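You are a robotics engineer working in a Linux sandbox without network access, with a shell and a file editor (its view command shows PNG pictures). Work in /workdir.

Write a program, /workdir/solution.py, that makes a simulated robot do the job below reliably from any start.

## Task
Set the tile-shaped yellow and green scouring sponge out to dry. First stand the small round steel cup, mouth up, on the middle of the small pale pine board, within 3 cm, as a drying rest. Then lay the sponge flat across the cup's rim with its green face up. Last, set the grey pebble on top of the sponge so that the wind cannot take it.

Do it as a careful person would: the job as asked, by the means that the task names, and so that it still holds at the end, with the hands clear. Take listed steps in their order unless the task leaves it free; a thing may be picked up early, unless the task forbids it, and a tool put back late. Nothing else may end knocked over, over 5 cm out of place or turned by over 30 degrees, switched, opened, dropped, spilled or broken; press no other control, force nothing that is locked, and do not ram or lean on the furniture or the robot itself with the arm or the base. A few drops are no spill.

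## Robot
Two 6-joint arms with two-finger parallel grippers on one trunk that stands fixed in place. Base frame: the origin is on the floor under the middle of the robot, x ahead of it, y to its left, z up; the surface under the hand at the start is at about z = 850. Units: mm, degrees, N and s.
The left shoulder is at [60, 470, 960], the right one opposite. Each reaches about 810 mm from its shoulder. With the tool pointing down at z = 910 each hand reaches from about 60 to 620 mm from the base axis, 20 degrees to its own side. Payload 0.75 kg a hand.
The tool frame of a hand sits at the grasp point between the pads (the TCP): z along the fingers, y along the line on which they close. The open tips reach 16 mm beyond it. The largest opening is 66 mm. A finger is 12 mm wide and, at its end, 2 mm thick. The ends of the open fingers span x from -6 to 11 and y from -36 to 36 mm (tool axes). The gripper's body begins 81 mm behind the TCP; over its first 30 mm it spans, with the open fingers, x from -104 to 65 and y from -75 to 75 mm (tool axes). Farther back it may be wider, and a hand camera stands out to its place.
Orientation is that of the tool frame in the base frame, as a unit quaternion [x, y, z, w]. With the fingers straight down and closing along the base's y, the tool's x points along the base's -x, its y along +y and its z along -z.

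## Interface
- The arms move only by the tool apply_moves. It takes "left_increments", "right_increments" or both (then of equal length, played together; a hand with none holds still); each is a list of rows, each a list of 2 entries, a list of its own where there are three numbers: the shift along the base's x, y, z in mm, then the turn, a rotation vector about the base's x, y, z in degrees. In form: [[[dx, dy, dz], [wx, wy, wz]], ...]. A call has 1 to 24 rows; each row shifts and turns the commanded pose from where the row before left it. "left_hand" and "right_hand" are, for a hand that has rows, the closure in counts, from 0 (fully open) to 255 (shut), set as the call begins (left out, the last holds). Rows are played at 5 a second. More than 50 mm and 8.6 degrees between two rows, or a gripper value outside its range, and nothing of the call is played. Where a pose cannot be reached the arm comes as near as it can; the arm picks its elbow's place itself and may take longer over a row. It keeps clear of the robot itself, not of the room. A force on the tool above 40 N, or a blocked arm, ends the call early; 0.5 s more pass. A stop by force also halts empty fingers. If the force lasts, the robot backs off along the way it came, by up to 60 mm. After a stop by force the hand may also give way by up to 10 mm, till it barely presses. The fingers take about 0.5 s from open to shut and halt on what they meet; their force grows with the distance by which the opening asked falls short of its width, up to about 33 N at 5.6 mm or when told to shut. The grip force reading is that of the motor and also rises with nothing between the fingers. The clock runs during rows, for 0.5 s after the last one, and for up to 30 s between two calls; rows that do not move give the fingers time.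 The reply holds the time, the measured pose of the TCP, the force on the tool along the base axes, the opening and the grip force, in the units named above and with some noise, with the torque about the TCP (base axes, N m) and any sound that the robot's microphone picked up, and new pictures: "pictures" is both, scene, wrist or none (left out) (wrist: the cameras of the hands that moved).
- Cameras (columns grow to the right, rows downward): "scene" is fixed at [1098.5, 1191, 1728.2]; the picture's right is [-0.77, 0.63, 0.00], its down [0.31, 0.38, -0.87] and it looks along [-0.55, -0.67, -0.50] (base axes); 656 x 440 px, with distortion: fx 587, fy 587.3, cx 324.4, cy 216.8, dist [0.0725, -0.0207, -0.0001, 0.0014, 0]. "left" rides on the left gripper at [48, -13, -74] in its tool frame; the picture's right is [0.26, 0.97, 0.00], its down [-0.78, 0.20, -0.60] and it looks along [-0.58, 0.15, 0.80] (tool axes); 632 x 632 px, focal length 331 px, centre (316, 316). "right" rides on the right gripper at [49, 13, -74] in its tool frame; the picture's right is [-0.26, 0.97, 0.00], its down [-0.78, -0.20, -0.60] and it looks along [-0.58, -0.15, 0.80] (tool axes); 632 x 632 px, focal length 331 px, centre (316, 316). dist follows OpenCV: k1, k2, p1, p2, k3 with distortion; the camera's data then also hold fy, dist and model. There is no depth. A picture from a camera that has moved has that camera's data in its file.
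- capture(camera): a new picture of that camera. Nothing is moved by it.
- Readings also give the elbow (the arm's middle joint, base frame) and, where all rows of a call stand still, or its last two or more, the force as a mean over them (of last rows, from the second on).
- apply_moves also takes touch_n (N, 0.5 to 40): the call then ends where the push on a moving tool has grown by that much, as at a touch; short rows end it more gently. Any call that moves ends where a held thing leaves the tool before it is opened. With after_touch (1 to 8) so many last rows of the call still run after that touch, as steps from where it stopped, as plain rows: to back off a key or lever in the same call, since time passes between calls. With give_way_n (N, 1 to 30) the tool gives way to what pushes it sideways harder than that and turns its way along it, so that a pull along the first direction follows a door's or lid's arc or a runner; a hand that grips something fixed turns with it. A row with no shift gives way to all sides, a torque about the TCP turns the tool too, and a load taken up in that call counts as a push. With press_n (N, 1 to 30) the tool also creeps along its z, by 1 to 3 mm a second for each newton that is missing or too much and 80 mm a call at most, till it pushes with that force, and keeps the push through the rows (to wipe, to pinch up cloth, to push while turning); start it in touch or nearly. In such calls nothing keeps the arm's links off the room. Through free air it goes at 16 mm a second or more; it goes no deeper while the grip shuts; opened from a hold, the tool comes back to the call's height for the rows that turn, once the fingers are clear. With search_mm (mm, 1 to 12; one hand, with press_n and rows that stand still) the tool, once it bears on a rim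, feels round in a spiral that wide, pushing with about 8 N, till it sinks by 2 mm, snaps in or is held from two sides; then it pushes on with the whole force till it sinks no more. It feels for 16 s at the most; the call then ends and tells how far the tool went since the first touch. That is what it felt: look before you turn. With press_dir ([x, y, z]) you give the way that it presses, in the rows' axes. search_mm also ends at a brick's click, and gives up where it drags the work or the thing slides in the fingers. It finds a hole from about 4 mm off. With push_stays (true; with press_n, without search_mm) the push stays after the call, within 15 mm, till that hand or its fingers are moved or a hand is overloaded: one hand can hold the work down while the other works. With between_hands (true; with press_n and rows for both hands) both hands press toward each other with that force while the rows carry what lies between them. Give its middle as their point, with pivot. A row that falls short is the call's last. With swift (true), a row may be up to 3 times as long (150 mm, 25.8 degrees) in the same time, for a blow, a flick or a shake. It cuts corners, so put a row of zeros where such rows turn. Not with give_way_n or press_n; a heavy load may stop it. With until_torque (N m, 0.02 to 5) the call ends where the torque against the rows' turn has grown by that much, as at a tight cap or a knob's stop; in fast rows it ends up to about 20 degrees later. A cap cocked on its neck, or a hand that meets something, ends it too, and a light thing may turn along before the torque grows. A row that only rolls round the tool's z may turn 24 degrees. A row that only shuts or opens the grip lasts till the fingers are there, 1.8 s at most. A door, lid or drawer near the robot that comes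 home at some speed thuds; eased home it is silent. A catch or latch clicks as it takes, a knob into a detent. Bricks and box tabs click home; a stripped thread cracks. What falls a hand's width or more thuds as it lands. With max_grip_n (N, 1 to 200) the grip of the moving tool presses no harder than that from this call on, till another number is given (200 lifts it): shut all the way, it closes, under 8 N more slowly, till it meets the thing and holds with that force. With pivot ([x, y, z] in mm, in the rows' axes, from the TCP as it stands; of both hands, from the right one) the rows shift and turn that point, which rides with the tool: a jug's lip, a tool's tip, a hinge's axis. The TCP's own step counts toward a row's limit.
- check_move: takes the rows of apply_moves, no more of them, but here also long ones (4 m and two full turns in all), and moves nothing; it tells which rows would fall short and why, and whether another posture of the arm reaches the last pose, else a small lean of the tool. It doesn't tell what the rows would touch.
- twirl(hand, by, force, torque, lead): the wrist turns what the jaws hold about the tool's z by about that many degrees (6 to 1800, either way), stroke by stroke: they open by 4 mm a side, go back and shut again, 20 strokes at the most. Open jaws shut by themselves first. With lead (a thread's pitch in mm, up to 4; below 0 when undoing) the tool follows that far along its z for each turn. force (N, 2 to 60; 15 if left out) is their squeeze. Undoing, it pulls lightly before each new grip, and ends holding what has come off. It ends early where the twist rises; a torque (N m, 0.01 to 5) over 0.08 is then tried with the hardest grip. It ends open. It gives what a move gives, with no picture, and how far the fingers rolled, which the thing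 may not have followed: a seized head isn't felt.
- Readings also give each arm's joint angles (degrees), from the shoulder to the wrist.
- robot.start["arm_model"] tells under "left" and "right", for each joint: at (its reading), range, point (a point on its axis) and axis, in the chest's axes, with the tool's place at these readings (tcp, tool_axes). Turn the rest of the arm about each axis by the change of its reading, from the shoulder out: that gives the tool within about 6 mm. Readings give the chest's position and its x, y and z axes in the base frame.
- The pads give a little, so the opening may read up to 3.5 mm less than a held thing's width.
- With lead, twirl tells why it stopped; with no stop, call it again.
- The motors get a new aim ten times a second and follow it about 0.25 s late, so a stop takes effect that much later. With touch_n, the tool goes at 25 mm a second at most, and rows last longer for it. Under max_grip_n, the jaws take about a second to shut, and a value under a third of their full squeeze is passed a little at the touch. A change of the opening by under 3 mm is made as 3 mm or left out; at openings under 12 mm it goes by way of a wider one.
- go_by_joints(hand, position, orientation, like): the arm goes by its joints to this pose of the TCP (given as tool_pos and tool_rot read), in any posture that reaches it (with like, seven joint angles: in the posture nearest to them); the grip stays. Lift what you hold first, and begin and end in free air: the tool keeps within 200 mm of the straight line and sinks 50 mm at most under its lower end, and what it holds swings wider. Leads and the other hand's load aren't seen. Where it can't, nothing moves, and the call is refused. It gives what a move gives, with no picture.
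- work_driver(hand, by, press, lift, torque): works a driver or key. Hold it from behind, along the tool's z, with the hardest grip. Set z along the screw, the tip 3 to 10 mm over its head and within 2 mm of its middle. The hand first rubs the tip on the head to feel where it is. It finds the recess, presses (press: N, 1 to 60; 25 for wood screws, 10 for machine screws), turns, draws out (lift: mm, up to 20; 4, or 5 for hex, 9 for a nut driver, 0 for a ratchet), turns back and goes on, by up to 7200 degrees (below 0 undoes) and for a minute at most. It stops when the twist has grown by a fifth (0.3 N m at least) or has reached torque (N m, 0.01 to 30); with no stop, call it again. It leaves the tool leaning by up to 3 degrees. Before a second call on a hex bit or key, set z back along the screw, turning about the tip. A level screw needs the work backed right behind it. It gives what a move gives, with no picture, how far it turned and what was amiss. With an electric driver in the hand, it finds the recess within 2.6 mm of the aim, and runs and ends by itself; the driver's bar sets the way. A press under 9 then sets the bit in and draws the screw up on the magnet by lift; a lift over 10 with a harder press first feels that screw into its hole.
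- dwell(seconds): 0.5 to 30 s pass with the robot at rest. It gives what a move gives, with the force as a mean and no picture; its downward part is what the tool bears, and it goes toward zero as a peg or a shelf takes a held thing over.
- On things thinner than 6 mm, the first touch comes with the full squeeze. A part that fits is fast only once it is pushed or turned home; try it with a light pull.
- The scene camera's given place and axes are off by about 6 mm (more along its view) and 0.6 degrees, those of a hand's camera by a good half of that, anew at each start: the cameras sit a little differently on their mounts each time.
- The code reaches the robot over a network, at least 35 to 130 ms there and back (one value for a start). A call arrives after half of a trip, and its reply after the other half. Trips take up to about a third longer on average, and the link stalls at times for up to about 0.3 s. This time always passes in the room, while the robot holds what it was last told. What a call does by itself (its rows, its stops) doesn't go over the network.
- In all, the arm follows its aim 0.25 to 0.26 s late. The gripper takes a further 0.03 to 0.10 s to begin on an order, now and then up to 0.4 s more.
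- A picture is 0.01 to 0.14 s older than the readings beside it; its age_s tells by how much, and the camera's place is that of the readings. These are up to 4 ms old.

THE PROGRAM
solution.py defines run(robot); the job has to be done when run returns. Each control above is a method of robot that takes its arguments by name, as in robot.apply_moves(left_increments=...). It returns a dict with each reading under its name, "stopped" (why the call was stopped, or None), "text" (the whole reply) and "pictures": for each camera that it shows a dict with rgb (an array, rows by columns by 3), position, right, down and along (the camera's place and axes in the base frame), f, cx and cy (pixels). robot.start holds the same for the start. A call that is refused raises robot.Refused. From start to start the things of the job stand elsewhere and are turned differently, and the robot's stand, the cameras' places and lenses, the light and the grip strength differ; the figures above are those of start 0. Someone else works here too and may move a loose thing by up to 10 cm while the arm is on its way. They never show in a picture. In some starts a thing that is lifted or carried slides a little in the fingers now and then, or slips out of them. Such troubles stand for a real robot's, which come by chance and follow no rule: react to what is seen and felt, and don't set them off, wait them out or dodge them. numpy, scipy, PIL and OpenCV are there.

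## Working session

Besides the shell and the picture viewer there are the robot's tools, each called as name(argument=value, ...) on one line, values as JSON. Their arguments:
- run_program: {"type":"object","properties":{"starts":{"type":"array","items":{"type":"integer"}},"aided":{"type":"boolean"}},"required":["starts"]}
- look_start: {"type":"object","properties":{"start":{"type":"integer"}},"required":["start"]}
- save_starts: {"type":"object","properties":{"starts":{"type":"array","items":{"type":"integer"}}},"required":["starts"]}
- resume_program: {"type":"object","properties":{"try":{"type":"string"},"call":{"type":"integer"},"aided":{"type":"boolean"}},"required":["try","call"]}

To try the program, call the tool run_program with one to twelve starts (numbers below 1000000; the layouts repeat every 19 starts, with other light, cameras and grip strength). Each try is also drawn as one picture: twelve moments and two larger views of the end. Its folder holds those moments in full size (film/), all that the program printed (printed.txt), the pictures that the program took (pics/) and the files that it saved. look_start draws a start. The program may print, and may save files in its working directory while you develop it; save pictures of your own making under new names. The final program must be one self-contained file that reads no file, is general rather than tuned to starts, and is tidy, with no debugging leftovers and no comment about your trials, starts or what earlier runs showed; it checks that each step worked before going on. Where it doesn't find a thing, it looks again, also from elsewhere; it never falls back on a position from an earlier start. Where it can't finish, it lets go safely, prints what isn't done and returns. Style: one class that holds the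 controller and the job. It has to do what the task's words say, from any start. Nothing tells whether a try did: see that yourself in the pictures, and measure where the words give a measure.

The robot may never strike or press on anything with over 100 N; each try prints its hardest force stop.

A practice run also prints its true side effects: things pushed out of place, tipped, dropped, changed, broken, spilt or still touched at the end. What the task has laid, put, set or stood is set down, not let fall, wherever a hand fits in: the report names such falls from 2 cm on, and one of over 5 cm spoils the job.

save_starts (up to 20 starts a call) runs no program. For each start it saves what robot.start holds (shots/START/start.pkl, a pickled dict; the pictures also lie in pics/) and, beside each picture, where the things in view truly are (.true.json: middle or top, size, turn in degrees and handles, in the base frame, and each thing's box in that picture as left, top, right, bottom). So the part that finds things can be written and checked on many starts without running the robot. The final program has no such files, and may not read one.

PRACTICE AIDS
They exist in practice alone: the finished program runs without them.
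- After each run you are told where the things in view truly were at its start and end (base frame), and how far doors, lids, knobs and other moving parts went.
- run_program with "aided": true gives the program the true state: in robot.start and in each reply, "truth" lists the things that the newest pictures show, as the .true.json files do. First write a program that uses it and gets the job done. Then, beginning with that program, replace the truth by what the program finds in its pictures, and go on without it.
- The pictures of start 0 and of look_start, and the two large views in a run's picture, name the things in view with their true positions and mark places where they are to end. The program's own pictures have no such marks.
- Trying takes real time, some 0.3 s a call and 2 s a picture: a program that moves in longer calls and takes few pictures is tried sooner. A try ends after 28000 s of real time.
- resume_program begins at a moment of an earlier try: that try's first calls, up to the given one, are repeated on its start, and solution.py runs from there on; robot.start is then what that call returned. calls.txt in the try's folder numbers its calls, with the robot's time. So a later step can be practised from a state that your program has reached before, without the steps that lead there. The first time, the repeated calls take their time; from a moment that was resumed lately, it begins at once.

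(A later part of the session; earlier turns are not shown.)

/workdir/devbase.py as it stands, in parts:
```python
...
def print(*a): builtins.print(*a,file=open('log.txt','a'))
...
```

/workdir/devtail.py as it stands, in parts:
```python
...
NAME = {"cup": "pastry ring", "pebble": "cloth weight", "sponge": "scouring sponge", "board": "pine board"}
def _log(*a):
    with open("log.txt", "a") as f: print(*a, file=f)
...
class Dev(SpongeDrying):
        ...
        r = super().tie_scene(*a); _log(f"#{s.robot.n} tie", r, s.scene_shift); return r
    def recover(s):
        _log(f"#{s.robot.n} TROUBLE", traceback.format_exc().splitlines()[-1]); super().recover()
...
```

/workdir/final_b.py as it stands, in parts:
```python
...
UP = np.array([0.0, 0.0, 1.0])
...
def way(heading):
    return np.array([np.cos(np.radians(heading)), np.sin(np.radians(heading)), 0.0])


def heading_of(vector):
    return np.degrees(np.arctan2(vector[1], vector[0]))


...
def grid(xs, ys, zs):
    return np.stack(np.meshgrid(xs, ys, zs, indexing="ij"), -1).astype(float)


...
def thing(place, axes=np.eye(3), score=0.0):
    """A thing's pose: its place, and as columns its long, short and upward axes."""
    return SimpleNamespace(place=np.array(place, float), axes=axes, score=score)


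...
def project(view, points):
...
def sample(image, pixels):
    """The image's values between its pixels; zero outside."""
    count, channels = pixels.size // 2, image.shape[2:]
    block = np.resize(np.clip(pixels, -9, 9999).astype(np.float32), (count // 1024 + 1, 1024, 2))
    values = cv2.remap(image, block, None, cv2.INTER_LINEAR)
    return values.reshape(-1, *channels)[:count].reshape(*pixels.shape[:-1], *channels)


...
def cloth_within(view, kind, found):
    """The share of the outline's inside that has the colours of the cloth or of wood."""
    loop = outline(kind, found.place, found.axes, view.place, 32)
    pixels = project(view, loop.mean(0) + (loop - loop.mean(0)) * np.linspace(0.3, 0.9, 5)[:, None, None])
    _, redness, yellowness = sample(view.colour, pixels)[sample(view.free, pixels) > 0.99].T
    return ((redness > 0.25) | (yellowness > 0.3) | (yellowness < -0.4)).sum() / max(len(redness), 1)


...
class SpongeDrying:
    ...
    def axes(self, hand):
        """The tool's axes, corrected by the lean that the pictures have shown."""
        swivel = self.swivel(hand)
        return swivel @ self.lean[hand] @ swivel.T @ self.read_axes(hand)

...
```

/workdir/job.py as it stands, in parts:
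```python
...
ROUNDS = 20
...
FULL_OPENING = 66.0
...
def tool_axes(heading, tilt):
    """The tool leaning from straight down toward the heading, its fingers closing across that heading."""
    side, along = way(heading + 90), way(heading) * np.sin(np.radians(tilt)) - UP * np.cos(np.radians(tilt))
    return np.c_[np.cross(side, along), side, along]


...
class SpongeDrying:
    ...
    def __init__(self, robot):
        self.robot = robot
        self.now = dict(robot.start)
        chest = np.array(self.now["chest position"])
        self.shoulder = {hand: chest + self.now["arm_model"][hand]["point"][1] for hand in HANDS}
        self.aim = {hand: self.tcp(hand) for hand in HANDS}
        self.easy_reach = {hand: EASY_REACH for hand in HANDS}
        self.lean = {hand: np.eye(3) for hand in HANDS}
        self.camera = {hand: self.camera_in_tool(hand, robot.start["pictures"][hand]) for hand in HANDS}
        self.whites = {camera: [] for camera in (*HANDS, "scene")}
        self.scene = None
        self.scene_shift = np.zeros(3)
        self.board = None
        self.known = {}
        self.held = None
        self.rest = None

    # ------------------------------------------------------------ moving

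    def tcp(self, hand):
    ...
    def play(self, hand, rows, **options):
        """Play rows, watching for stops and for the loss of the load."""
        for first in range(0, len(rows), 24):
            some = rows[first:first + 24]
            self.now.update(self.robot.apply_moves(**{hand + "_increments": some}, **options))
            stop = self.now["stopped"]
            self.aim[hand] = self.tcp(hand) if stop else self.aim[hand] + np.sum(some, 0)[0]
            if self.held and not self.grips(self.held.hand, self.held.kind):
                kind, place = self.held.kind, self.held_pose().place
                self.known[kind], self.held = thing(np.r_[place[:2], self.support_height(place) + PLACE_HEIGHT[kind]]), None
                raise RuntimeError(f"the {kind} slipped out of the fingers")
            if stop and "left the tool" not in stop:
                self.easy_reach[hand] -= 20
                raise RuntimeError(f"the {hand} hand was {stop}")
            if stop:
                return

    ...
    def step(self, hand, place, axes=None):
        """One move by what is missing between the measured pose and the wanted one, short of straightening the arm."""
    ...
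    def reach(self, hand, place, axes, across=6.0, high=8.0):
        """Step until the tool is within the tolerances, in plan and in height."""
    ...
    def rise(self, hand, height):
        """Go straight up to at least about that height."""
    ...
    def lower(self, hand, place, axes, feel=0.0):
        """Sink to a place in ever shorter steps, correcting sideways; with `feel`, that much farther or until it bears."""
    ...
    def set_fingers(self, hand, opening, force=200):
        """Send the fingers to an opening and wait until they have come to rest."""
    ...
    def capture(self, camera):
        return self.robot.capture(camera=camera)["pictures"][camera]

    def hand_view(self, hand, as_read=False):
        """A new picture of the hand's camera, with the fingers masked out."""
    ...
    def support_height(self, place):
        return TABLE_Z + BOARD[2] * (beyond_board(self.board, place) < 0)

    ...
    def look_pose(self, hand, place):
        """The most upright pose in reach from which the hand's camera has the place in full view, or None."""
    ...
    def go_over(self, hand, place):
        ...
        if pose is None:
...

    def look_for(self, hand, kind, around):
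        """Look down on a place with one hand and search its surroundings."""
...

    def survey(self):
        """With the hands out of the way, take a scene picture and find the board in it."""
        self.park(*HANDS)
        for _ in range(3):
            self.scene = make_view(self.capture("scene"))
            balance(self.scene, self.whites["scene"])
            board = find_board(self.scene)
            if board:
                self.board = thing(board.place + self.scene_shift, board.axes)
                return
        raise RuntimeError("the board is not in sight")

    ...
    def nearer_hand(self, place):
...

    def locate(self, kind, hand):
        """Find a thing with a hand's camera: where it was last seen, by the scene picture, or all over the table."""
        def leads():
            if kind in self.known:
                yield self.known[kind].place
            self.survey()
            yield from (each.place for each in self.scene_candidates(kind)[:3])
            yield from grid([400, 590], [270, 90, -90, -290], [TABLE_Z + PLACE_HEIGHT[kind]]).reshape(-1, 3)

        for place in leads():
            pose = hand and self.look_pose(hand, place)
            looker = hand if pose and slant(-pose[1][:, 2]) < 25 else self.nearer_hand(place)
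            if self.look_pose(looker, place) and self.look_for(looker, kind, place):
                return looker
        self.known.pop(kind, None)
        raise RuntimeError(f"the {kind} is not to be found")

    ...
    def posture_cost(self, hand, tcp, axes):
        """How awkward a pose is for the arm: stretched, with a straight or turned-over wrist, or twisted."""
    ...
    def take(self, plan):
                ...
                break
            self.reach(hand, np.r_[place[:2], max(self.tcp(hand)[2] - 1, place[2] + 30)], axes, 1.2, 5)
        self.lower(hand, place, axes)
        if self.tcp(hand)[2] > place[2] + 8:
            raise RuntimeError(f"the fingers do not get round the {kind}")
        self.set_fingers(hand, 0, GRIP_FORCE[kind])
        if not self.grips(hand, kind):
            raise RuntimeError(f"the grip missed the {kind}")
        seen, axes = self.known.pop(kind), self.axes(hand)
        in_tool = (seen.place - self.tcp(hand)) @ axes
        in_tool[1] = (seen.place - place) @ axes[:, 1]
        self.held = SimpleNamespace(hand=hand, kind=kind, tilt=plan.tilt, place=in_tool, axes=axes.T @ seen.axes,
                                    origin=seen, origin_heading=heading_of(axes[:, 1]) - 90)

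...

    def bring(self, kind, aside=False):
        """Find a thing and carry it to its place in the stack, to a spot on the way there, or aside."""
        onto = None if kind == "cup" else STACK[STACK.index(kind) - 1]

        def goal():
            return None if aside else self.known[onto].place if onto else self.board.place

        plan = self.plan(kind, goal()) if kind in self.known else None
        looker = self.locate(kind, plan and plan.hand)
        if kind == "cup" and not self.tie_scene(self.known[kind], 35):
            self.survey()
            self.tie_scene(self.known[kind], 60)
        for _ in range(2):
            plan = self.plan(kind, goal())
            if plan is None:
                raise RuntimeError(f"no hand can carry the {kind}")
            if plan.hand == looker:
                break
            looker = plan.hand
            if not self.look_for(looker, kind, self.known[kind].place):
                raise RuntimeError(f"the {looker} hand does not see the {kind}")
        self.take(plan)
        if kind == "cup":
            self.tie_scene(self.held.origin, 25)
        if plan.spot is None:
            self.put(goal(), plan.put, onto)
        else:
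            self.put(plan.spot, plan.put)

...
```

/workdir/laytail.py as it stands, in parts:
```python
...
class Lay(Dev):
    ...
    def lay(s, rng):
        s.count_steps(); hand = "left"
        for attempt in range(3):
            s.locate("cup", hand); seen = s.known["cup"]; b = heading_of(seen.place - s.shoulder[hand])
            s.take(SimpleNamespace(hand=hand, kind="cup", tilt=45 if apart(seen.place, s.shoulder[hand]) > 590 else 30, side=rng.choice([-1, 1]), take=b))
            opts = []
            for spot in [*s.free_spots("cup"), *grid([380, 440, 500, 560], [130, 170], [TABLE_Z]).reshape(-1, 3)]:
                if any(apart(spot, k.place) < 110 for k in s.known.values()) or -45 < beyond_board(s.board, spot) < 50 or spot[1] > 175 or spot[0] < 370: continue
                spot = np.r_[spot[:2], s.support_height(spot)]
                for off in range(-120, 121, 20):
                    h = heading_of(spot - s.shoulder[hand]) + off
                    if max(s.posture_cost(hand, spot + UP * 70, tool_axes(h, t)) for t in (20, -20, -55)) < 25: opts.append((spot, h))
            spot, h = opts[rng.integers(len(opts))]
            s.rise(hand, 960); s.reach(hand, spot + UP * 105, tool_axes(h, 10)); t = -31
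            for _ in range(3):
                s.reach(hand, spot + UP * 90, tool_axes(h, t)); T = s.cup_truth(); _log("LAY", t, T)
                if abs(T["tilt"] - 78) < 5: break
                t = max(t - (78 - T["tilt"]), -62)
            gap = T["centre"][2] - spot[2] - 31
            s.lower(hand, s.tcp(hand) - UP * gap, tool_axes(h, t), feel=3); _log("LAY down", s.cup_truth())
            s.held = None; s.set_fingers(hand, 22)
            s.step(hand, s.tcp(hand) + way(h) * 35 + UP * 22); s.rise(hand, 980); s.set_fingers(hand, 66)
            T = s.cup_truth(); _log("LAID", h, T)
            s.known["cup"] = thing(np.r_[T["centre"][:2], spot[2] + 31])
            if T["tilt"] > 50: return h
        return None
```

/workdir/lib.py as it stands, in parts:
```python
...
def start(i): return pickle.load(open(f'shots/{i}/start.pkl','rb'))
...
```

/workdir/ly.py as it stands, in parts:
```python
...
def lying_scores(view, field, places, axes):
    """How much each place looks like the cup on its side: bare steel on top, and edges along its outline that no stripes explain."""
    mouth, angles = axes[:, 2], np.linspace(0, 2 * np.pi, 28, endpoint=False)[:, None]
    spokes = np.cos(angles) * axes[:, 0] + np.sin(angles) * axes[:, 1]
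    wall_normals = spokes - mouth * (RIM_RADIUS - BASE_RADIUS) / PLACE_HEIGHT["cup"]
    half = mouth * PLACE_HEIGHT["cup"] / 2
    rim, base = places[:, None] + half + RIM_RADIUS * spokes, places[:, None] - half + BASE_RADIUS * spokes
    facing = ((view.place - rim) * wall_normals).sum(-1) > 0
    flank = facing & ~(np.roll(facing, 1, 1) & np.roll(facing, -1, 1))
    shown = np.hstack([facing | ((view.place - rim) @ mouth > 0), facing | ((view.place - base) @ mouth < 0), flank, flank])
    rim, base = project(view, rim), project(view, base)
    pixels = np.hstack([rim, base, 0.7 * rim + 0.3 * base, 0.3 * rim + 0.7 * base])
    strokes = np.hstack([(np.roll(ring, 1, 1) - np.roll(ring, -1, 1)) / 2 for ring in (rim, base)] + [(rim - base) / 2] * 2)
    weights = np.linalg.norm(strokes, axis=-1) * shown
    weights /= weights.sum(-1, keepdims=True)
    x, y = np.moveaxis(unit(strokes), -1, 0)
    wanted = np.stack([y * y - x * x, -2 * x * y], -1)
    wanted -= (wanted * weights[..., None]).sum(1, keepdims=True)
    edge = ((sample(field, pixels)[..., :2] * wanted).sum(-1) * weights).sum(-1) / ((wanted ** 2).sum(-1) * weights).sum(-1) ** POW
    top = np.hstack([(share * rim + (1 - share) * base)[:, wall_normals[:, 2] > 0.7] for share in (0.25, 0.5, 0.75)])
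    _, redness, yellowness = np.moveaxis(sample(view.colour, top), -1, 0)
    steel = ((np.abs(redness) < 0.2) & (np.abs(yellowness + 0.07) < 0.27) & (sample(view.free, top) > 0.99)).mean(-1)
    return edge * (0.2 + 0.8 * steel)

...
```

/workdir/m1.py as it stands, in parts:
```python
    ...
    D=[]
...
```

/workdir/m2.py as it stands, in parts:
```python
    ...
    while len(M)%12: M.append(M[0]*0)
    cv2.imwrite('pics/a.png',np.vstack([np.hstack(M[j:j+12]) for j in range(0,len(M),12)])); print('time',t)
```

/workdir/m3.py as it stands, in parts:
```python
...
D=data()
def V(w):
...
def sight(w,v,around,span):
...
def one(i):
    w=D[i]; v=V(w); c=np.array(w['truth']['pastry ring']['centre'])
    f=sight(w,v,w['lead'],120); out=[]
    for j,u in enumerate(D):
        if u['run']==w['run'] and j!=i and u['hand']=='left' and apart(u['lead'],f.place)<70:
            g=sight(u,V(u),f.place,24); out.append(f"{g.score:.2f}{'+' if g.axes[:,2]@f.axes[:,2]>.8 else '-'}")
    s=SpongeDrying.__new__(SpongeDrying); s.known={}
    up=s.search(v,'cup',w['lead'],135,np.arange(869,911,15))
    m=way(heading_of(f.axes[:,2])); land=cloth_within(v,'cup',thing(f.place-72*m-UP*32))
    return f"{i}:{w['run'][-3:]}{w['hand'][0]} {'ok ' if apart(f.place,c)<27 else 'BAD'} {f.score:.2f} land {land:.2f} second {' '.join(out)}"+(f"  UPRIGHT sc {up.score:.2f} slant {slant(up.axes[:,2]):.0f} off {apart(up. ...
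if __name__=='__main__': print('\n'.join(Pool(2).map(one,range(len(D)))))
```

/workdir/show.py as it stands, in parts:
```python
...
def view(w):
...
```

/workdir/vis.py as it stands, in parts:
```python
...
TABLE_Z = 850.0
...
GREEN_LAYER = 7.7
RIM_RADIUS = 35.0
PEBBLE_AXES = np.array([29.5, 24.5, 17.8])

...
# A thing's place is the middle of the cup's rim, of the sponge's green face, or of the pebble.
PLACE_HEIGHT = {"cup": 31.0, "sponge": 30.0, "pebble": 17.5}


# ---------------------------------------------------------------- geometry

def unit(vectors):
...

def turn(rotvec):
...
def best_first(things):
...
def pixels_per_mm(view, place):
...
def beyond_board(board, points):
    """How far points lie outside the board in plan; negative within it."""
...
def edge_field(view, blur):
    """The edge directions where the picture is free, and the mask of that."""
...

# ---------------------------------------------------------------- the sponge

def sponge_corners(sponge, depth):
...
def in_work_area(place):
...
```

```bash
cd /workdir && cat > m4.py <<'E'
from m3 import *
M=[]
for i in [14,19,13,41,50,64,65,62,21,24,25,26]:
    w=D[i]; v=V(w); f=sight(w,v,w['lead'],120); im=w['pic']['rgb'][...,::-1].copy(); a=np.linspace(0,6.283,24)[:,None]; sp=np.cos(a)*f.axes[:,0]+np.sin(a)*f.axes[:,1]
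    for end,rad,col in((1,35,(255,0,255)),(-1,ly.BASE_RADIUS,(0,255,0))):
        for q in project(v,f.place+15.5*end*f.axes[:,2]+rad*sp): cv2.circle(im,tuple(np.clip(q,-99,999).round().astype(int)),2,col,-1)
    cv2.circle(im,tuple(project(v,f.place-55*way(heading_of(f.axes[:,2]))-UP*32).round().astype(int)),5,(255,255,0),-1)
    im=cv2.resize(im[:420],(400,266),interpolation=cv2.INTER_AREA); cv2.putText(im,f"{i} {f.score:.2f}",(2,14),0,.5,(0,255,255),2); M.append(im)
cv2.imwrite('pics/a.png',np.vstack([np.hstack(M[j:j+4]) for j in range(0,len(M),4)]))
E
python3 m4.py
```

```text
(no output)
```

View /workdir/pics/a.png

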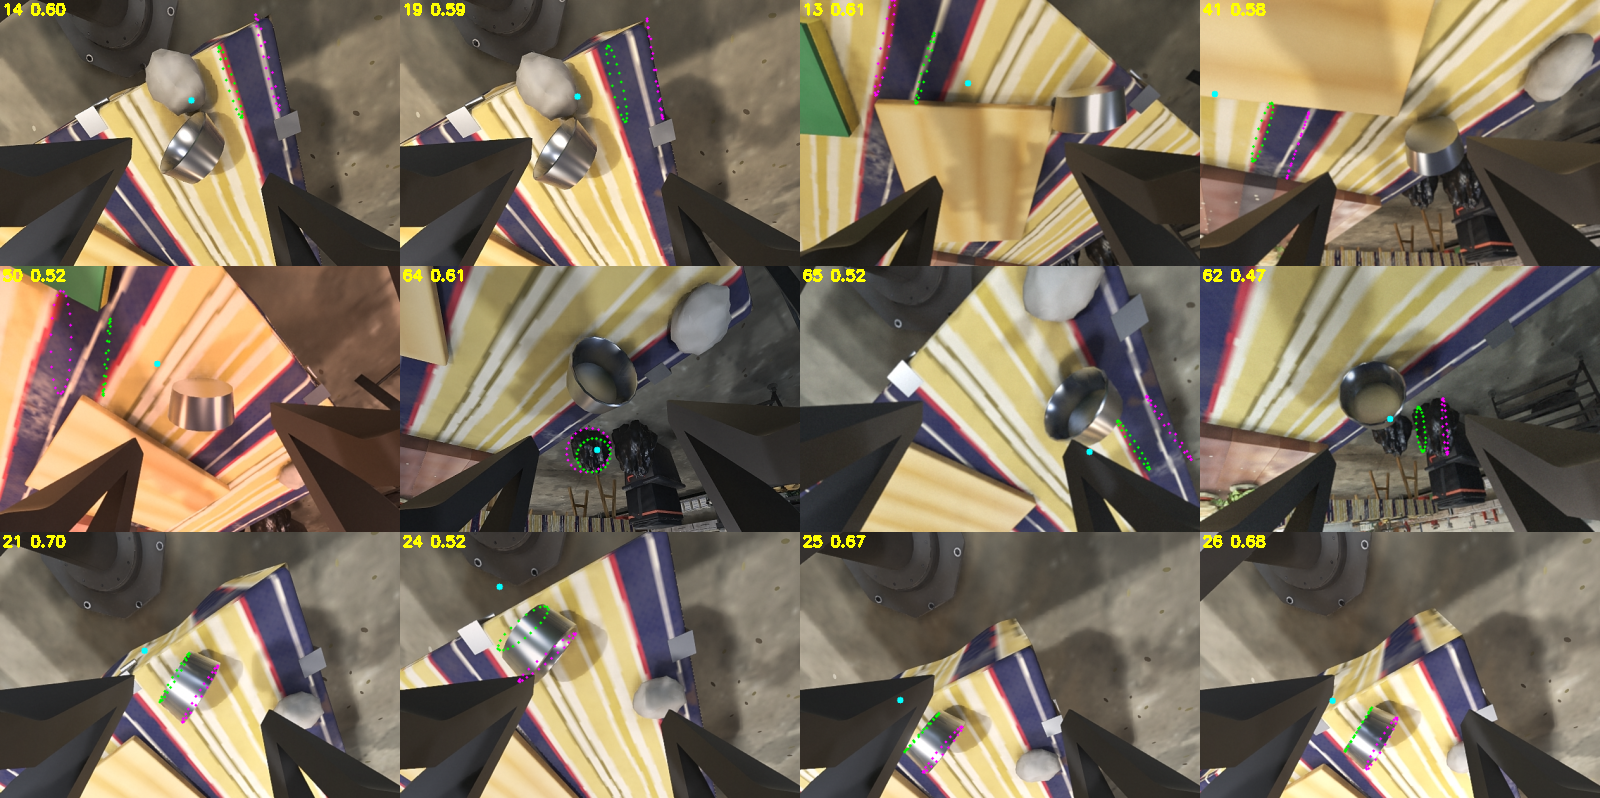

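```bash
cd /workdir && sed -i 's/(np.abs(yellowness + 0.07) < 0.27)/(np.abs(yellowness) < 0.22)/' ly.py && cat >> ly.py <<'E'

def table_at(view, place):
    """Whether a place shows cloth or wood rather than the dull floor."""
    pixels = project(view, place + grid(*[np.arange(-15, 16, 3)] * 2, [0]).reshape(-1, 3))
    bright, redness, yellowness = sample(view.colour, pixels)[sample(view.free, pixels) > 0.99].T
    return ((bright > 5.0) | (redness > 0.25) | (np.abs(yellowness - 0.05) > 0.25)).sum() / max(len(bright), 1), len(bright)
E
python3 - <<'E'
s=open('m3.py').read()
s=s.replace("land=cloth_within(v,'cup',thing(f.place-72*m-UP*32))","land,nn=ly.table_at(v,f.place-52*m-UP*32)").replace("land {land:.2f}","land {land:.2f}/{nn} side {(v.place-f.place)@m:.0f}")
open('m3.py','w').write(s)
E
OMP_NUM_THREADS=1 python3 m3.py
```

```text
0:301l ok  0.57 land 1.00/121 side 30 second 0.56+
1:301r ok  0.67 land 0.02/121 side 210 second 0.57+ 0.58+
2:301l ok  0.57 land 0.68/121 side 65 second 0.57+ 0.58+
3:301l ok  0.56 land 1.00/121 side 26 second 0.57+ 0.55+
4:301l ok  0.56 land 1.00/121 side 40 second 0.57+
5:301l ok  0.39 land 0.96/121 side -132 second 0.56- 0.57-
6:301r ok  0.67 land 0.02/121 side 213 second 0.56+ 0.57+
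7:302l ok  0.56 land 0.99/121 side 9 second 0.58+ 0.33- 0.63+ 0.67+
8:302r ok  0.44 land 0.74/121 side -40 second 0.56- 0.58- 0.30- 0.63- 0.67-
9:302l ok  0.58 land 0.45/121 side 19 second 0.57+ 0.33- 0.69+ 0.70+
10:302l BAD 0.44 land 0.86/121 side 0 second 0.45+ 0.55-
11:302l ok  0.62 land 0.96/121 side -19 second 0.57+ 0.58+ 0.32- 0.69+
12:302l ok  0.70 land 0.85/121 side -20 second 0.59+ 0.59+ 0.34- 0.64+
13:302r ok  0.47 land 0.93/121 side -49 second 0.58- 0.59- 0.62- 0.67-
14:303l ok  0.60 land 0.95/121 side 41 second 0.61+ 0.56+
15:303r ok  0.54 land 0.68/121 side 135 second 0.60+ 0.61+ 0.56+
16:303l ok  0.66 land 1.00/121 side 13 second 0.62+ 0.60+ 0.57+
17:303l ok  0.56 land 0.93/121 side 75 second 0.61+ 0.61+ 0.55+
18:303l ok  0.60 land 0.90/121 side 80 second 0.62+ 0.56+
19:303l ok  0.55 land 0.98/121 side 40 second 0.58+ 0.60+
20:303r ok  0.59 land 0.49/121 side 175 second 0.61+ 0.55+ 0.60+ 0.57+
21:305l ok  0.70 land 0.74/121 side -38 second 0.53+ 0.70+
22:305r ok  0.51 land 0.98/121 side -145 second 0.70+ 0.53+ 0.70+
23:305l ok  0.58 land 0.93/121 side -77 second 0.72+ 0.53+ 0.69+
24:305l ok  0.52 land 0.01/121 side -1 second 0.71+ 0.70+
25:305l ok  0.64 land 0.00/0 side -35 second 0.72+ 0.53+ 0.70+
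26:305l ok  0.68 land 1.00/77 side -48 second 0.71+ 0.53+
27:305r ok  0.50 land 0.86/121 side -159 second 0.70+ 0.52+ 0.69+
28:306l ok  0.55 land 0.82/121 side 18 second 0.58+
29:306r ok  0.62 land 0.75/121 side 96 second 0.55+ 0.36-  UPRIGHT sc 0.85 slant 6 off 23
30:306l ok  0.68 land 0.86/121 side 93 second 0.55+ 0.60+
31:306l ok  0.60 land 0.90/121 side 9 second 0.55+
32:306l ok  0.36 land 1.00/121 side -120 second 0.55- 0.56-
33:306l ok  0.48 land 0.83/120 side 46 second 0.55+ 0.61+
34:306r ok  0.47 land 0.79/121 side 83 second 0.55+
35:307l ok  0.56 land 1.00/121 side -14 second 0.40- 0.68+
36:307r ok  0.55 land 0.79/121 side -194 second 0.56+ 0.51+ 0.40- 0.68+
37:307l ok  0.52 land 0.88/121 side -28 second 0.55+ 0.39- 0.71+
38:307l ok  0.41 land 0.95/121 side -70 second 0.55+ 0.38- 0.70+
39:307l ok  0.38 land 1.00/120 side -67 second 0.55- 0.51- 0.72-
40:307l ok  0.71 land 0.99/121 side -48 second 0.58+ 0.50+ 0.40-
41:307r BAD 0.53 land 1.00/99 side -12 second 
42:308l ok  0.61 land 1.00/121 side 22 second 0.64+
43:308r ok  0.62 land 1.00/121 side -155 second 0.60+ 0.64+
44:308l ok  0.67 land 1.00/121 side -52 second 0.63+ 0.63+
45:308l ok  0.61 land 0.50/121 side 94 second 0.62+ 0.64+
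46:308l BAD 0.40 land 0.87/121 side -45 second 
47:308l ok  0.64 land 0.87/121 side 47 second 0.63+
48:308r ok  0.65 land 1.00/120 side -120 second 0.63+ 0.62+
49:310l ok  0.51 land 1.00/121 side -5 second 0.63+ 0.64+
50:310r ok  0.54 land 1.00/121 side -113 second 0.51+ 0.64+
51:310l ok  0.66 land 1.00/121 side -49 second 0.50+ 0.64+
52:310l ok  0.62 land 0.90/121 side 49 second 0.51+ 0.63+
53:310l ok  0.62 land 1.00/121 side -54 second 0.52+ 0.63+
54:310l ok  0.64 land 1.00/121 side -22 second 0.50+ 0.63+
55:310r ok  0.55 land 1.00/121 side -83 second 0.49+ 0.62+
56:311l ok  0.65 land 0.98/121 side 29 second 0.67+ 0.65+ 0.67+
57:311r ok  0.65 land 0.00/121 side 181 second 0.65+ 0.67+ 0.65+ 0.67+
58:311l ok  0.67 land 0.95/121 side -17 second 0.67+ 0.65+ 0.69+
59:311l ok  0.73 land 0.95/121 side -19 second 0.65+ 0.67+ 0.67+ 0.68+
60:311l ok  0.64 land 0.98/121 side 38 second 0.66+ 0.68+ 0.65+
61:311l ok  0.69 land 0.99/121 side 25 second 0.67+ 0.67+ 0.67+
62:311r BAD 0.47 land 0.02/121 side 13 second 0.20-
63:312l ok  0.64 land 1.00/121 side 48 second 0.64+ 0.43+ 0.57+
64:312r BAD 0.61 land 0.00/121 side 288 second 
65:312l ok  0.51 land 0.53/121 side 106 second 0.64+ 0.63+ 0.42+ 0.57+  UPRIGHT sc 0.78 slant 7 off 6
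66:312l ok  0.64 land 0.96/121 side 56 second 0.63+ 0.42- 0.57+
67:312l ok  0.43 land 1.00/121 side 11 second 0.63+ 0.65+ 0.57+
68:312l ok  0.57 land 1.00/121 side 1 second 0.63+ 0.62+ 0.41+
69:312r ok  0.64 land 0.09/121 side 162 second 0.63+ 0.63+ 0.41+ 0.58+
```

```bash
cd /workdir && cp job.py job_v6.py && cp vis.py vis_v6.py && python3 - <<'E'
def edit(fn,pairs):
    s=open(fn).read()
    for a,b in pairs:
        assert s.count(a)==1,(a,s.count(a))
        s=s.replace(a,b)
    open(fn,'w').write(s)
edit('vis.py',[
('''RIM_RADIUS = 35.0
''','''RIM_RADIUS, BASE_RADIUS = 35.0, 29.0
'''),
('''"pebble": 17.5}
''','''"pebble": 17.5}

# A cup on its side: the height of its middle, and how far its axis leans from the vertical.
LYING_HEIGHT, LYING_TILT = 32.0, 80.0
'''),
('''# ---------------------------------------------------------------- the sponge
''','''# ---------------------------------------------------------------- a cup on its side

def lying_scores(view, field, middles, axes):
    """How much each place looks like the lying cup: bare steel on top, and an outline that no stripes explain."""
    mouth, angles = axes[:, 2], np.linspace(0, 2 * np.pi, 28, endpoint=False)[:, None]
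    spokes = np.cos(angles) * axes[:, 0] + np.sin(angles) * axes[:, 1]
    wall_normals = spokes - mouth * (RIM_RADIUS - BASE_RADIUS) / PLACE_HEIGHT["cup"]
    half = mouth * PLACE_HEIGHT["cup"] / 2
    rim, base = middles[:, None] + half + RIM_RADIUS * spokes, middles[:, None] - half + BASE_RADIUS * spokes
    facing = ((view.place - rim) * wall_normals).sum(-1) > 0
    flank = facing & ~(np.roll(facing, 1, 1) & np.roll(facing, -1, 1))
    shown = np.hstack([facing | ((view.place - rim) @ mouth > 0), facing | ((view.place - base) @ mouth < 0), flank, flank])

    rim, base = project(view, rim), project(view, base)
    pixels = np.hstack([rim, base, 0.7 * rim + 0.3 * base, 0.3 * rim + 0.7 * base])
    strokes = np.hstack([np.roll(ring, 1, 1) - np.roll(ring, -1, 1) for ring in (rim, base)] + [rim - base] * 2)
    weights = (np.linalg.norm(strokes, axis=-1) * shown)[..., None]
    weights /= weights.sum(1, keepdims=True) + 1e-9
    x, y = np.moveaxis(unit(strokes), -1, 0)
    wanted = np.stack([y * y - x * x, -2 * x * y], -1)
    wanted -= (wanted * weights).sum(1, keepdims=True)
    edge = (sample(field, pixels)[..., :2] * wanted * weights).sum((1, 2)) / np.sqrt((wanted ** 2 * weights).sum((1, 2)) + 1e-9)

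    top = np.hstack([(share * rim + (1 - share) * base)[:, wall_normals[:, 2] > 0.7] for share in (0.25, 0.5, 0.75)])
    _, redness, yellowness = np.moveaxis(sample(view.colour, top), -1, 0)
    steel = (np.abs(redness) < 0.2) & (np.abs(yellowness) < 0.22) & (sample(view.free, top) > 0.99)
    return edge * (0.2 + 0.8 * steel.mean(-1))


def find_lying_cup(view, middles):
    """The best match for the lying cup around the given places; its upward axis points out of its mouth."""
    field = edge_field(view, 2.0 * pixels_per_mm(view, middles.mean(0)))
    near = grid(np.arange(-6, 7, 2), np.arange(-6, 7, 2), [-8, 0, 8]).reshape(-1, 3)

    def best_at(places, heading):
        axes = turn(way(heading + 90) * LYING_TILT)
        scores = lying_scores(view, field, places, axes)
        return thing(places[scores.argmax()], axes, scores.max())

    rough = best_first(best_at(middles, heading) for heading in range(0, 360, 15))[:6]
    return best_first(best_at(each.place + near, heading_of(each.axes[:, 2]) + more)
                      for each in rough for more in range(-8, 9, 4))[0]


def beyond_table(view, place):
    """Whether a place shows the dull floor rather than cloth or wood."""
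    pixels = project(view, place + grid(np.arange(-15, 16, 3), np.arange(-15, 16, 3), [0]).reshape(-1, 3))
    bright, redness, yellowness = sample(view.colour, pixels)[sample(view.free, pixels) > 0.99].T
    return ((bright < 5.0) & (redness < 0.25) & (np.abs(yellowness - 0.05) < 0.25)).sum() > 0.75 * len(bright) + 5


# ---------------------------------------------------------------- the sponge
''')])
edit('job.py',[
('''        self.rest = None

    # ------------------------------------------------------------ moving''','''        self.rest = None
        self.may_have_tipped = set()

    # ------------------------------------------------------------ moving'''),
('''                raise RuntimeError(f"the {kind} slipped out of the fingers")''','''                self.may_have_tipped.add(kind)
                raise RuntimeError(f"the {kind} slipped out of the fingers")'''),
('''            if self.look_pose(looker, place) and self.look_for(looker, kind, place):
                return looker
        self.known.pop(kind, None)
''','''            if self.look_pose(looker, place) is None:
                continue
            lying = kind == "cup" and kind in self.may_have_tipped and self.look_for_lying_cup(looker, place)
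            if lying:
                self.tip_cup_upright(lying)
                return self.locate(kind, None)
            if self.look_for(looker, kind, place):
                return looker
        self.known.pop(kind, None)
        self.may_have_tipped.add(kind)
'''),
('''    def survey(self):
''','''    def look_for_lying_cup(self, hand, around):
        """The cup on its side near a place, if two looks agree on it and there is room to stand it up; else None."""
        self.go_over(hand, around)
        span, earlier = 120, None
        for _ in range(3):
            view, steps = self.hand_view(hand), np.arange(-span, span + 1, 4.0)
            middles = grid(steps + around[0], steps + around[1], [LYING_HEIGHT]).reshape(-1, 3)
            cup = find_lying_cup(view, middles + UP * self.support_height(middles)[:, None])
            mouth = way(heading_of(cup.axes[:, 2]))
            if earlier and cup.score > 0.48 and cup.axes[:, 2] @ earlier.axes[:, 2] > 0.8:
                return None if beyond_table(view, cup.place - mouth * 52 - UP * LYING_HEIGHT) else cup
            hand = self.nearer_hand(cup.place)
            mouth_side = cup.place + mouth * 30 + way(heading_of(cup.place - self.shoulder[hand])) * 20
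            if cup.score < 0.38 or not in_work_area(cup.place) or self.look_pose(hand, mouth_side) is None:
                break
            self.go_over(hand, mouth_side)
            around, span, earlier = cup.place, 24, cup
        return None

    def survey(self):
'''),
('''    def bring(self, kind, aside=False):
''','''    def tip_cup_upright(self, cup):
        """Tip the lying cup onto its base by a slow nudge at the top of its rim."""
        hand, mouth = self.nearer_hand(cup.place), way(heading_of(cup.axes[:, 2]))
        bearing = heading_of(cup.place - self.shoulder[hand])
        tips = cup.place + UP * 19 + mouth * np.arange(55, -21, -15)[:, None]

        def cost(tilt):
            axes = tool_axes(bearing, tilt)
            return max(self.posture_cost(hand, tip - 16 * axes[:, 2], axes) for tip in (*tips, tips[0] + UP * 50)) + tilt / 10

        axes = tool_axes(bearing, min(range(45, -1, -5), key=cost))
        first, *others = tips - 16 * axes[:, 2]
        self.may_have_tipped.discard("cup")
        self.known["cup"] = thing(cup.place - mouth * 38)
        self.set_fingers(hand, 0, 10)
        self.reach(hand, first + UP * 50, axes)
        self.lower(hand, first, axes)
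        for place in others:
            self.step(hand, place, axes)
        self.rise(hand, first[2] + 50)
        self.set_fingers(hand, FULL_OPENING)

    def bring(self, kind, aside=False):
'''),
('''        seen, axes = self.known.pop(kind), self.axes(hand)
''','''        self.may_have_tipped.discard(kind)
        seen, axes = self.known.pop(kind), self.axes(hand)
''')])
# dev logging
d=open('devtail.py').read()
d=d.replace('''    def recover(s):''','''    def look_for_lying_cup(s, *a):
        global find_lying_cup
        orig = find_lying_cup
        def spy(v, P):
            f = orig(v, P); t = s.robot.T.get(NAME["cup"])
            _log(f"#{s.robot.n} lying {f.place} sc {f.score:.2f} mouth {heading_of(f.axes[:, 2]):.0f}", t and (f.place - t["centre"], t["tilt"])); return f
        find_lying_cup = spy
        try: r = super().look_for_lying_cup(*a)
        finally: find_lying_cup = orig
        _log("   lying ->", bool(r)); return r
    def tip_cup_upright(s, c):
        super().tip_cup_upright(c); s.capture("scene"); _log(f"#{s.robot.n} TIPPED", s.robot.T.get(NAME["cup"]))
    def recover(s):''')
open('devtail.py','w').write(d)
l=open('laytail.py').read()
l=l.replace("grid([380, 440, 500, 560], [130, 170], [TABLE_Z])","grid([440, 470, 500, 530, 560, 590], [110, 140, 170], [TABLE_Z])").replace("spot[0] < 370","spot[0] < 420").replace("-45 < beyond_board(s.board, spot) < 50","-45 < beyond_board(s.board, spot) < 42")
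open('laytail.py','w').write(l)
E
cat > layrun.py <<'E'
def run(robot):
    d = Lay(robot); rng = np.random.default_rng(int(abs(robot.start["left_tool_pos"][0]) * 1000))
    try:
        for _ in range(2):
            try: h = d.lay(rng); break
            except RuntimeError as e: print("harness:", e); d.recover(); h = None
        if h is None: print("not laid"); return
        print("laid", d.known["cup"].place, "mouth", round(h))
        d.known["cup"].place[:2] += rng.uniform(-60, 60, 2); d.may_have_tipped.add("cup")
        STACK_DONE = d.count_steps
        def count():
            n = STACK_DONE(); return 3 if n else 0
        d.count_steps = count
        global ROUNDS; ROUNDS = 4
        d.run()
    except Exception: _log(traceback.format_exc()); print(traceback.format_exc()[-300:])
    finally:
        for v in d.views: v["free"] = np.packbits(v["free"] > .5); v["pic"] = dict(v["pic"], rgb=cv2.imencode(".png", v["pic"]["rgb"])[1])
        pickle.dump(d.views, open("views.pkl", "wb"))
E
cat vis.py job.py devtail.py > solution.py; python3 -c "import solution"
```

```text
(no output)
```

run_program(starts=[2024,141], aided=true)

```text
start 2024: the program ran to its end; ended at 223 s after 160 calls; force stops 0; side effects: none; picture: runs/036_start2024/film.png
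truly, at the start (base frame, mm): pastry ring middle [547.0, 239.0, 865.0], turned 16.0 degrees; pine board middle [525.0, -42.0, 857.0], turned -144.0 degrees; scouring sponge middle [521.0, -346.0, 865.0]; cloth weight middle [378.0, 167.0, 867.0], turned -15.0 degrees
truly, at the end (base frame, mm): pastry ring middle [514.0, -41.0, 880.0], turned -42.0 degrees; pine board middle [525.0, -42.0, 857.0], turned -144.0 degrees; scouring sponge middle [508.0, -37.0, 911.0]; cloth weight middle [508.0, -42.0, 942.0], turned -53.0 degrees
Done: the cup stands on the board, the sponge lies across it and the pebble on top.

start 141: the program ran to its end; ended at 219 s after 157 calls; force stops 0; side effects: none; picture: runs/036_start141/film.png
truly, at the start (base frame, mm): pastry ring middle [495.0, 188.0, 865.0], turned -17.0 degrees; pine board middle [438.0, -95.0, 857.0], turned 110.0 degrees; scouring sponge middle [341.0, -327.0, 865.0]; cloth weight middle [340.0, 181.0, 867.0], turned -111.0 degrees
truly, at the end (base frame, mm): pastry ring middle [431.0, -100.0, 880.0], turned -5.0 degrees; pine board middle [438.0, -95.0, 857.0], turned 110.0 degrees; scouring sponge middle [432.0, -101.0, 911.0]; cloth weight middle [437.0, -101.0, 942.0], turned -65.0 degrees
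Done: the cup stands on the board, the sponge lies across it and the pebble on top.
```

```bash
cd /workdir && cat vis.py job.py devtail.py laytail.py layrun.py > solution.py; python3 -c "import solution"
```

```text
(no output)
```

run_program(starts=[320,321,322,323,324,325,326,327,329,330,331,334], aided=true)

```text
start 320: the program ran to its end; ended at 185 s after 132 calls; force stops 0; side effects: none; picture: runs/037_start320/film.png
truly, at the start (base frame, mm): pastry ring middle [617.0, 218.0, 865.0], turned 111.0 degrees; pine board middle [531.0, -28.0, 857.0], turned 50.0 degrees; scouring sponge middle [491.0, -253.0, 865.0]; cloth weight middle [327.0, 194.0, 867.0], turned -127.0 degrees
truly, at the end (base frame, mm): pastry ring middle [520.0, -19.0, 880.0], turned -139.0 degrees; pine board middle [531.0, -28.0, 857.0], turned 50.0 degrees; scouring sponge middle [491.0, -253.0, 865.0]; cloth weight middle [327.0, 194.0, 867.0], turned -127.0 degrees
laid [416. 185. 881.] mouth 42
Done: the cup stands on the board, the sponge lies across it and the pebble on top.

start 321: the program ran to its end; ended at 35 s after 25 calls; force stops 0; side effects: pastry ring is still touched; picture: runs/037_start321/film.png
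truly, at the start (base frame, mm): pastry ring middle [571.0, 215.0, 865.0], turned -27.0 degrees; pine board middle [572.0, -41.0, 857.0], turned 116.0 degrees; scouring sponge middle [505.0, -241.0, 865.0]; cloth weight middle [434.0, 167.0, 867.0], turned -24.0 degrees
truly, at the end (base frame, mm): pastry ring middle [574.0, 220.0, 866.0], turned -27.0 degrees; pine board middle [572.0, -41.0, 857.0], turned 116.0 degrees; scouring sponge middle [505.0, -241.0, 865.0]; cloth weight middle [434.0, 167.0, 867.0], turned -24.0 degrees; open sandwich middle [992.0, 167.0, 881.0]
pot, h = opts[rng.integers(len(opts))]
                   ~~~~~~~~~~~~^^^^^^^^^^^
  File "numpy/random/_generator.pyx", line 677, in numpy.random._generator.Generator.integers
  File "numpy/random/_bounded_integers.pyx", line 1334, in numpy.random._bounded_integers._rand_int64
ValueError: high <= 0

start 322: the program ran to its end; ended at 244 s after 174 calls; force stops 0; side effects: none; picture: runs/037_start322/film.png
truly, at the start (base frame, mm): pastry ring middle [655.0, 116.0, 865.0], turned 104.0 degrees; pine board middle [476.0, -87.0, 857.0], turned -67.0 degrees; scouring sponge middle [345.0, -328.0, 865.0]; cloth weight middle [327.0, 179.0, 867.0], turned 16.0 degrees
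truly, at the end (base frame, mm): pastry ring middle [472.0, -88.0, 880.0], turned -178.0 degrees; pine board middle [476.0, -87.0, 857.0], turned -67.0 degrees; scouring sponge middle [345.0, -328.0, 865.0]; cloth weight middle [327.0, 179.0, 867.0], turned 16.0 degrees
laid [512. 132. 881.] mouth 64
Done: the cup stands on the board, the sponge lies across it and the pebble on top.

start 323: the program ran to its end; ended at 168 s after 116 calls; force stops 0; side effects: none; picture: runs/037_start323/film.png
truly, at the start (base frame, mm): pastry ring middle [557.0, 279.0, 865.0], turned -51.0 degrees; pine board middle [541.0, 7.0, 857.0], turned -96.0 degrees; scouring sponge middle [528.0, -211.0, 865.0]; cloth weight middle [379.0, 233.0, 867.0], turned 81.0 degrees
truly, at the end (base frame, mm): pastry ring middle [542.0, 9.0, 880.0], turned -165.0 degrees; pine board middle [541.0, 7.0, 857.0], turned -96.0 degrees; scouring sponge middle [528.0, -211.0, 865.0]; cloth weight middle [379.0, 233.0, 867.0], turned 81.0 degrees
laid [529. 132. 881.] mouth -136
Done: the cup stands on the board, the sponge lies across it and the pebble on top.

start 324: the program ran to its end; ended at 265 s after 186 calls; force stops 0; side effects: none; picture: runs/037_start324/film.png
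truly, at the start (base frame, mm): pastry ring middle [677.0, 215.0, 865.0], turned -144.0 degrees; pine board middle [553.0, -38.0, 857.0], turned 96.0 degrees; scouring sponge middle [408.0, -333.0, 865.0]; cloth weight middle [490.0, 232.0, 867.0], turned -108.0 degrees
truly, at the end (base frame, mm): pastry ring middle [555.0, -44.0, 880.0], turned 104.0 degrees; pine board middle [553.0, -38.0, 857.0], turned 96.0 degrees; scouring sponge middle [408.0, -333.0, 865.0]; cloth weight middle [491.0, 234.0, 867.0], turned -107.0 degrees
harness: the cup is no longer where it was
laid [439. 163. 881.] mouth -141
Done: the cup stands on the board, the sponge lies across it and the pebble on top.

start 325: the program ran to its end; ended at 598 s after 354 calls; force stops 0; side effects: pastry ring tipped; picture: runs/037_start325/film.png
truly, at the start (base frame, mm): pastry ring middle [597.0, 109.0, 865.0], turned -150.0 degrees; pine board middle [448.0, -117.0, 857.0], turned -81.0 degrees; scouring sponge middle [340.0, -303.0, 865.0]; cloth weight middle [415.0, 239.0, 867.0], turned 23.0 degrees
truly, at the end (base frame, mm): pastry ring middle [419.0, 116.0, 881.0], turned -19.0 degrees; pine board middle [448.0, -117.0, 857.0], turned -81.0 degrees; scouring sponge middle [340.0, -303.0, 865.0]; cloth weight middle [415.0, 239.0, 867.0], turned 23.0 degrees
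harness: the cup is no longer where it was
laid [419. 116. 881.] mouth 57
Mishap: the cup is not to be found
Mishap: the cup is not to be found
Mishap: the cup is not to be found
Mishap: the cup is not to be found
Not done: the cup does not stand on the board's middle; the sponge does not lie across the cup; the pebble does not lie on the sponge

start 326: the program ran to its end; ended at 230 s after 155 calls; force stops 0; side effects: none; picture: runs/037_start326/film.png
truly, at the start (base frame, mm): pastry ring middle [487.0, 180.0, 865.0], turned -21.0 degrees; pine board middle [478.0, -82.0, 857.0], turned 25.0 degrees; scouring sponge middle [509.0, -337.0, 865.0]; cloth weight middle [381.0, 165.0, 867.0], turned 31.0 degrees
truly, at the end (base frame, mm): pastry ring middle [472.0, -87.0, 880.0], turned -16.0 degrees; pine board middle [478.0, -82.0, 857.0], turned 25.0 degrees; scouring sponge middle [509.0, -337.0, 865.0]; cloth weight middle [381.0, 165.0, 867.0], turned 31.0 degrees
laid [477.  93. 881.] mouth 59
Mishap: the fingers do not get round the cup
Done: the cup stands on the board, the sponge lies across it and the pebble on top.

start 327: the program ran to its end; ended at 36 s after 27 calls; force stops 0; side effects: pastry ring is still touched; picture: runs/037_start327/film.png
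truly, at the start (base frame, mm): pastry ring middle [554.0, 212.0, 865.0], turned 36.0 degrees; pine board middle [465.0, -19.0, 857.0], turned -122.0 degrees; scouring sponge middle [549.0, -333.0, 865.0]; cloth weight middle [439.0, 213.0, 867.0], turned -158.0 degrees
truly, at the end (base frame, mm): pastry ring middle [556.0, 218.0, 866.0], turned 33.0 degrees; pine board middle [465.0, -19.0, 857.0], turned -122.0 degrees; scouring sponge middle [549.0, -333.0, 865.0]; open sandwich middle [942.0, 167.0, 881.0]
pot, h = opts[rng.integers(len(opts))]
                   ~~~~~~~~~~~~^^^^^^^^^^^
  File "numpy/random/_generator.pyx", line 677, in numpy.random._generator.Generator.integers
  File "numpy/random/_bounded_integers.pyx", line 1334, in numpy.random._bounded_integers._rand_int64
ValueError: high <= 0

start 329: the program ran to its end; ended at 58 s after 36 calls; force stops 0; side effects: pastry ring is still touched; picture: runs/037_start329/film.png
truly, at the start (base frame, mm): pastry ring middle [625.0, 296.0, 865.0], turned -107.0 degrees; pine board middle [578.0, 30.0, 857.0], turned 175.0 degrees; scouring sponge middle [360.0, -153.0, 865.0]; cloth weight middle [400.0, 221.0, 867.0], turned 27.0 degrees
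truly, at the end (base frame, mm): pastry ring middle [544.0, 268.0, 865.0], turned -104.0 degrees; pine board middle [578.0, 30.0, 857.0], turned 175.0 degrees; scouring sponge middle [360.0, -153.0, 865.0]; cloth weight middle [400.0, 221.0, 867.0], turned 27.0 degrees; open sandwich middle [942.0, 217.0, 881.0]
harness: the cup is no longer where it was
pot, h = opts[rng.integers(len(opts))]
                   ~~~~~~~~~~~~^^^^^^^^^^^
  File "numpy/random/_generator.pyx", line 677, in numpy.random._generator.Generator.integers
  File "numpy/random/_bounded_integers.pyx", line 1334, in numpy.random._bounded_integers._rand_int64
ValueError: high <= 0

start 330: the program ran to its end; ended at 291 s after 212 calls; force stops 0; side effects: none; picture: runs/037_start330/film.png
truly, at the start (base frame, mm): pastry ring middle [541.0, 185.0, 865.0], turned -172.0 degrees; pine board middle [447.0, -107.0, 857.0], turned 79.0 degrees; scouring sponge middle [375.0, -289.0, 865.0]; cloth weight middle [351.0, 132.0, 867.0], turned 75.0 degrees
truly, at the end (base frame, mm): pastry ring middle [436.0, -98.0, 880.0], turned 11.0 degrees; pine board middle [447.0, -107.0, 857.0], turned 79.0 degrees; scouring sponge middle [375.0, -289.0, 865.0]; cloth weight middle [499.0, 204.0, 867.0], turned 175.0 degrees
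laid [435. 145. 881.] mouth 61
Done: the cup stands on the board, the sponge lies across it and the pebble on top.

start 331: the program ran to its end; ended at 175 s after 131 calls; force stops 0; side effects: none; picture: runs/037_start331/film.png
truly, at the start (base frame, mm): pastry ring middle [495.0, 188.0, 865.0], turned -17.0 degrees; pine board middle [438.0, -95.0, 857.0], turned 110.0 degrees; scouring sponge middle [341.0, -327.0, 865.0]; cloth weight middle [340.0, 181.0, 867.0], turned -111.0 degrees
truly, at the end (base frame, mm): pastry ring middle [433.0, -105.0, 880.0], turned 140.0 degrees; pine board middle [438.0, -95.0, 857.0], turned 110.0 degrees; scouring sponge middle [341.0, -327.0, 865.0]; cloth weight middle [340.0, 181.0, 867.0], turned -111.0 degrees
laid [407. 181. 881.] mouth 42
Done: the cup stands on the board, the sponge lies across it and the pebble on top.

start 334: the program ran to its end; ended at 338 s after 235 calls; force stops 0; side effects: none; picture: runs/037_start334/film.png
truly, at the start (base frame, mm): pastry ring middle [539.0, 247.0, 865.0], turned -161.0 degrees; pine board middle [433.0, -62.0, 857.0], turned 0.0 degrees; scouring sponge middle [566.0, -279.0, 865.0]; cloth weight middle [392.0, 250.0, 867.0], turned 91.0 degrees
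truly, at the end (base frame, mm): pastry ring middle [433.0, -92.0, 880.0], turned 116.0 degrees; pine board middle [436.0, -83.0, 857.0], turned 1.0 degrees; scouring sponge middle [566.0, -279.0, 865.0]; cloth weight middle [391.0, 251.0, 867.0], turned 90.0 degrees
harness: the cup is no longer where it was
laid [456. 125. 881.] mouth 60
Done: the cup stands on the board, the sponge lies across it and the pebble on top.
```

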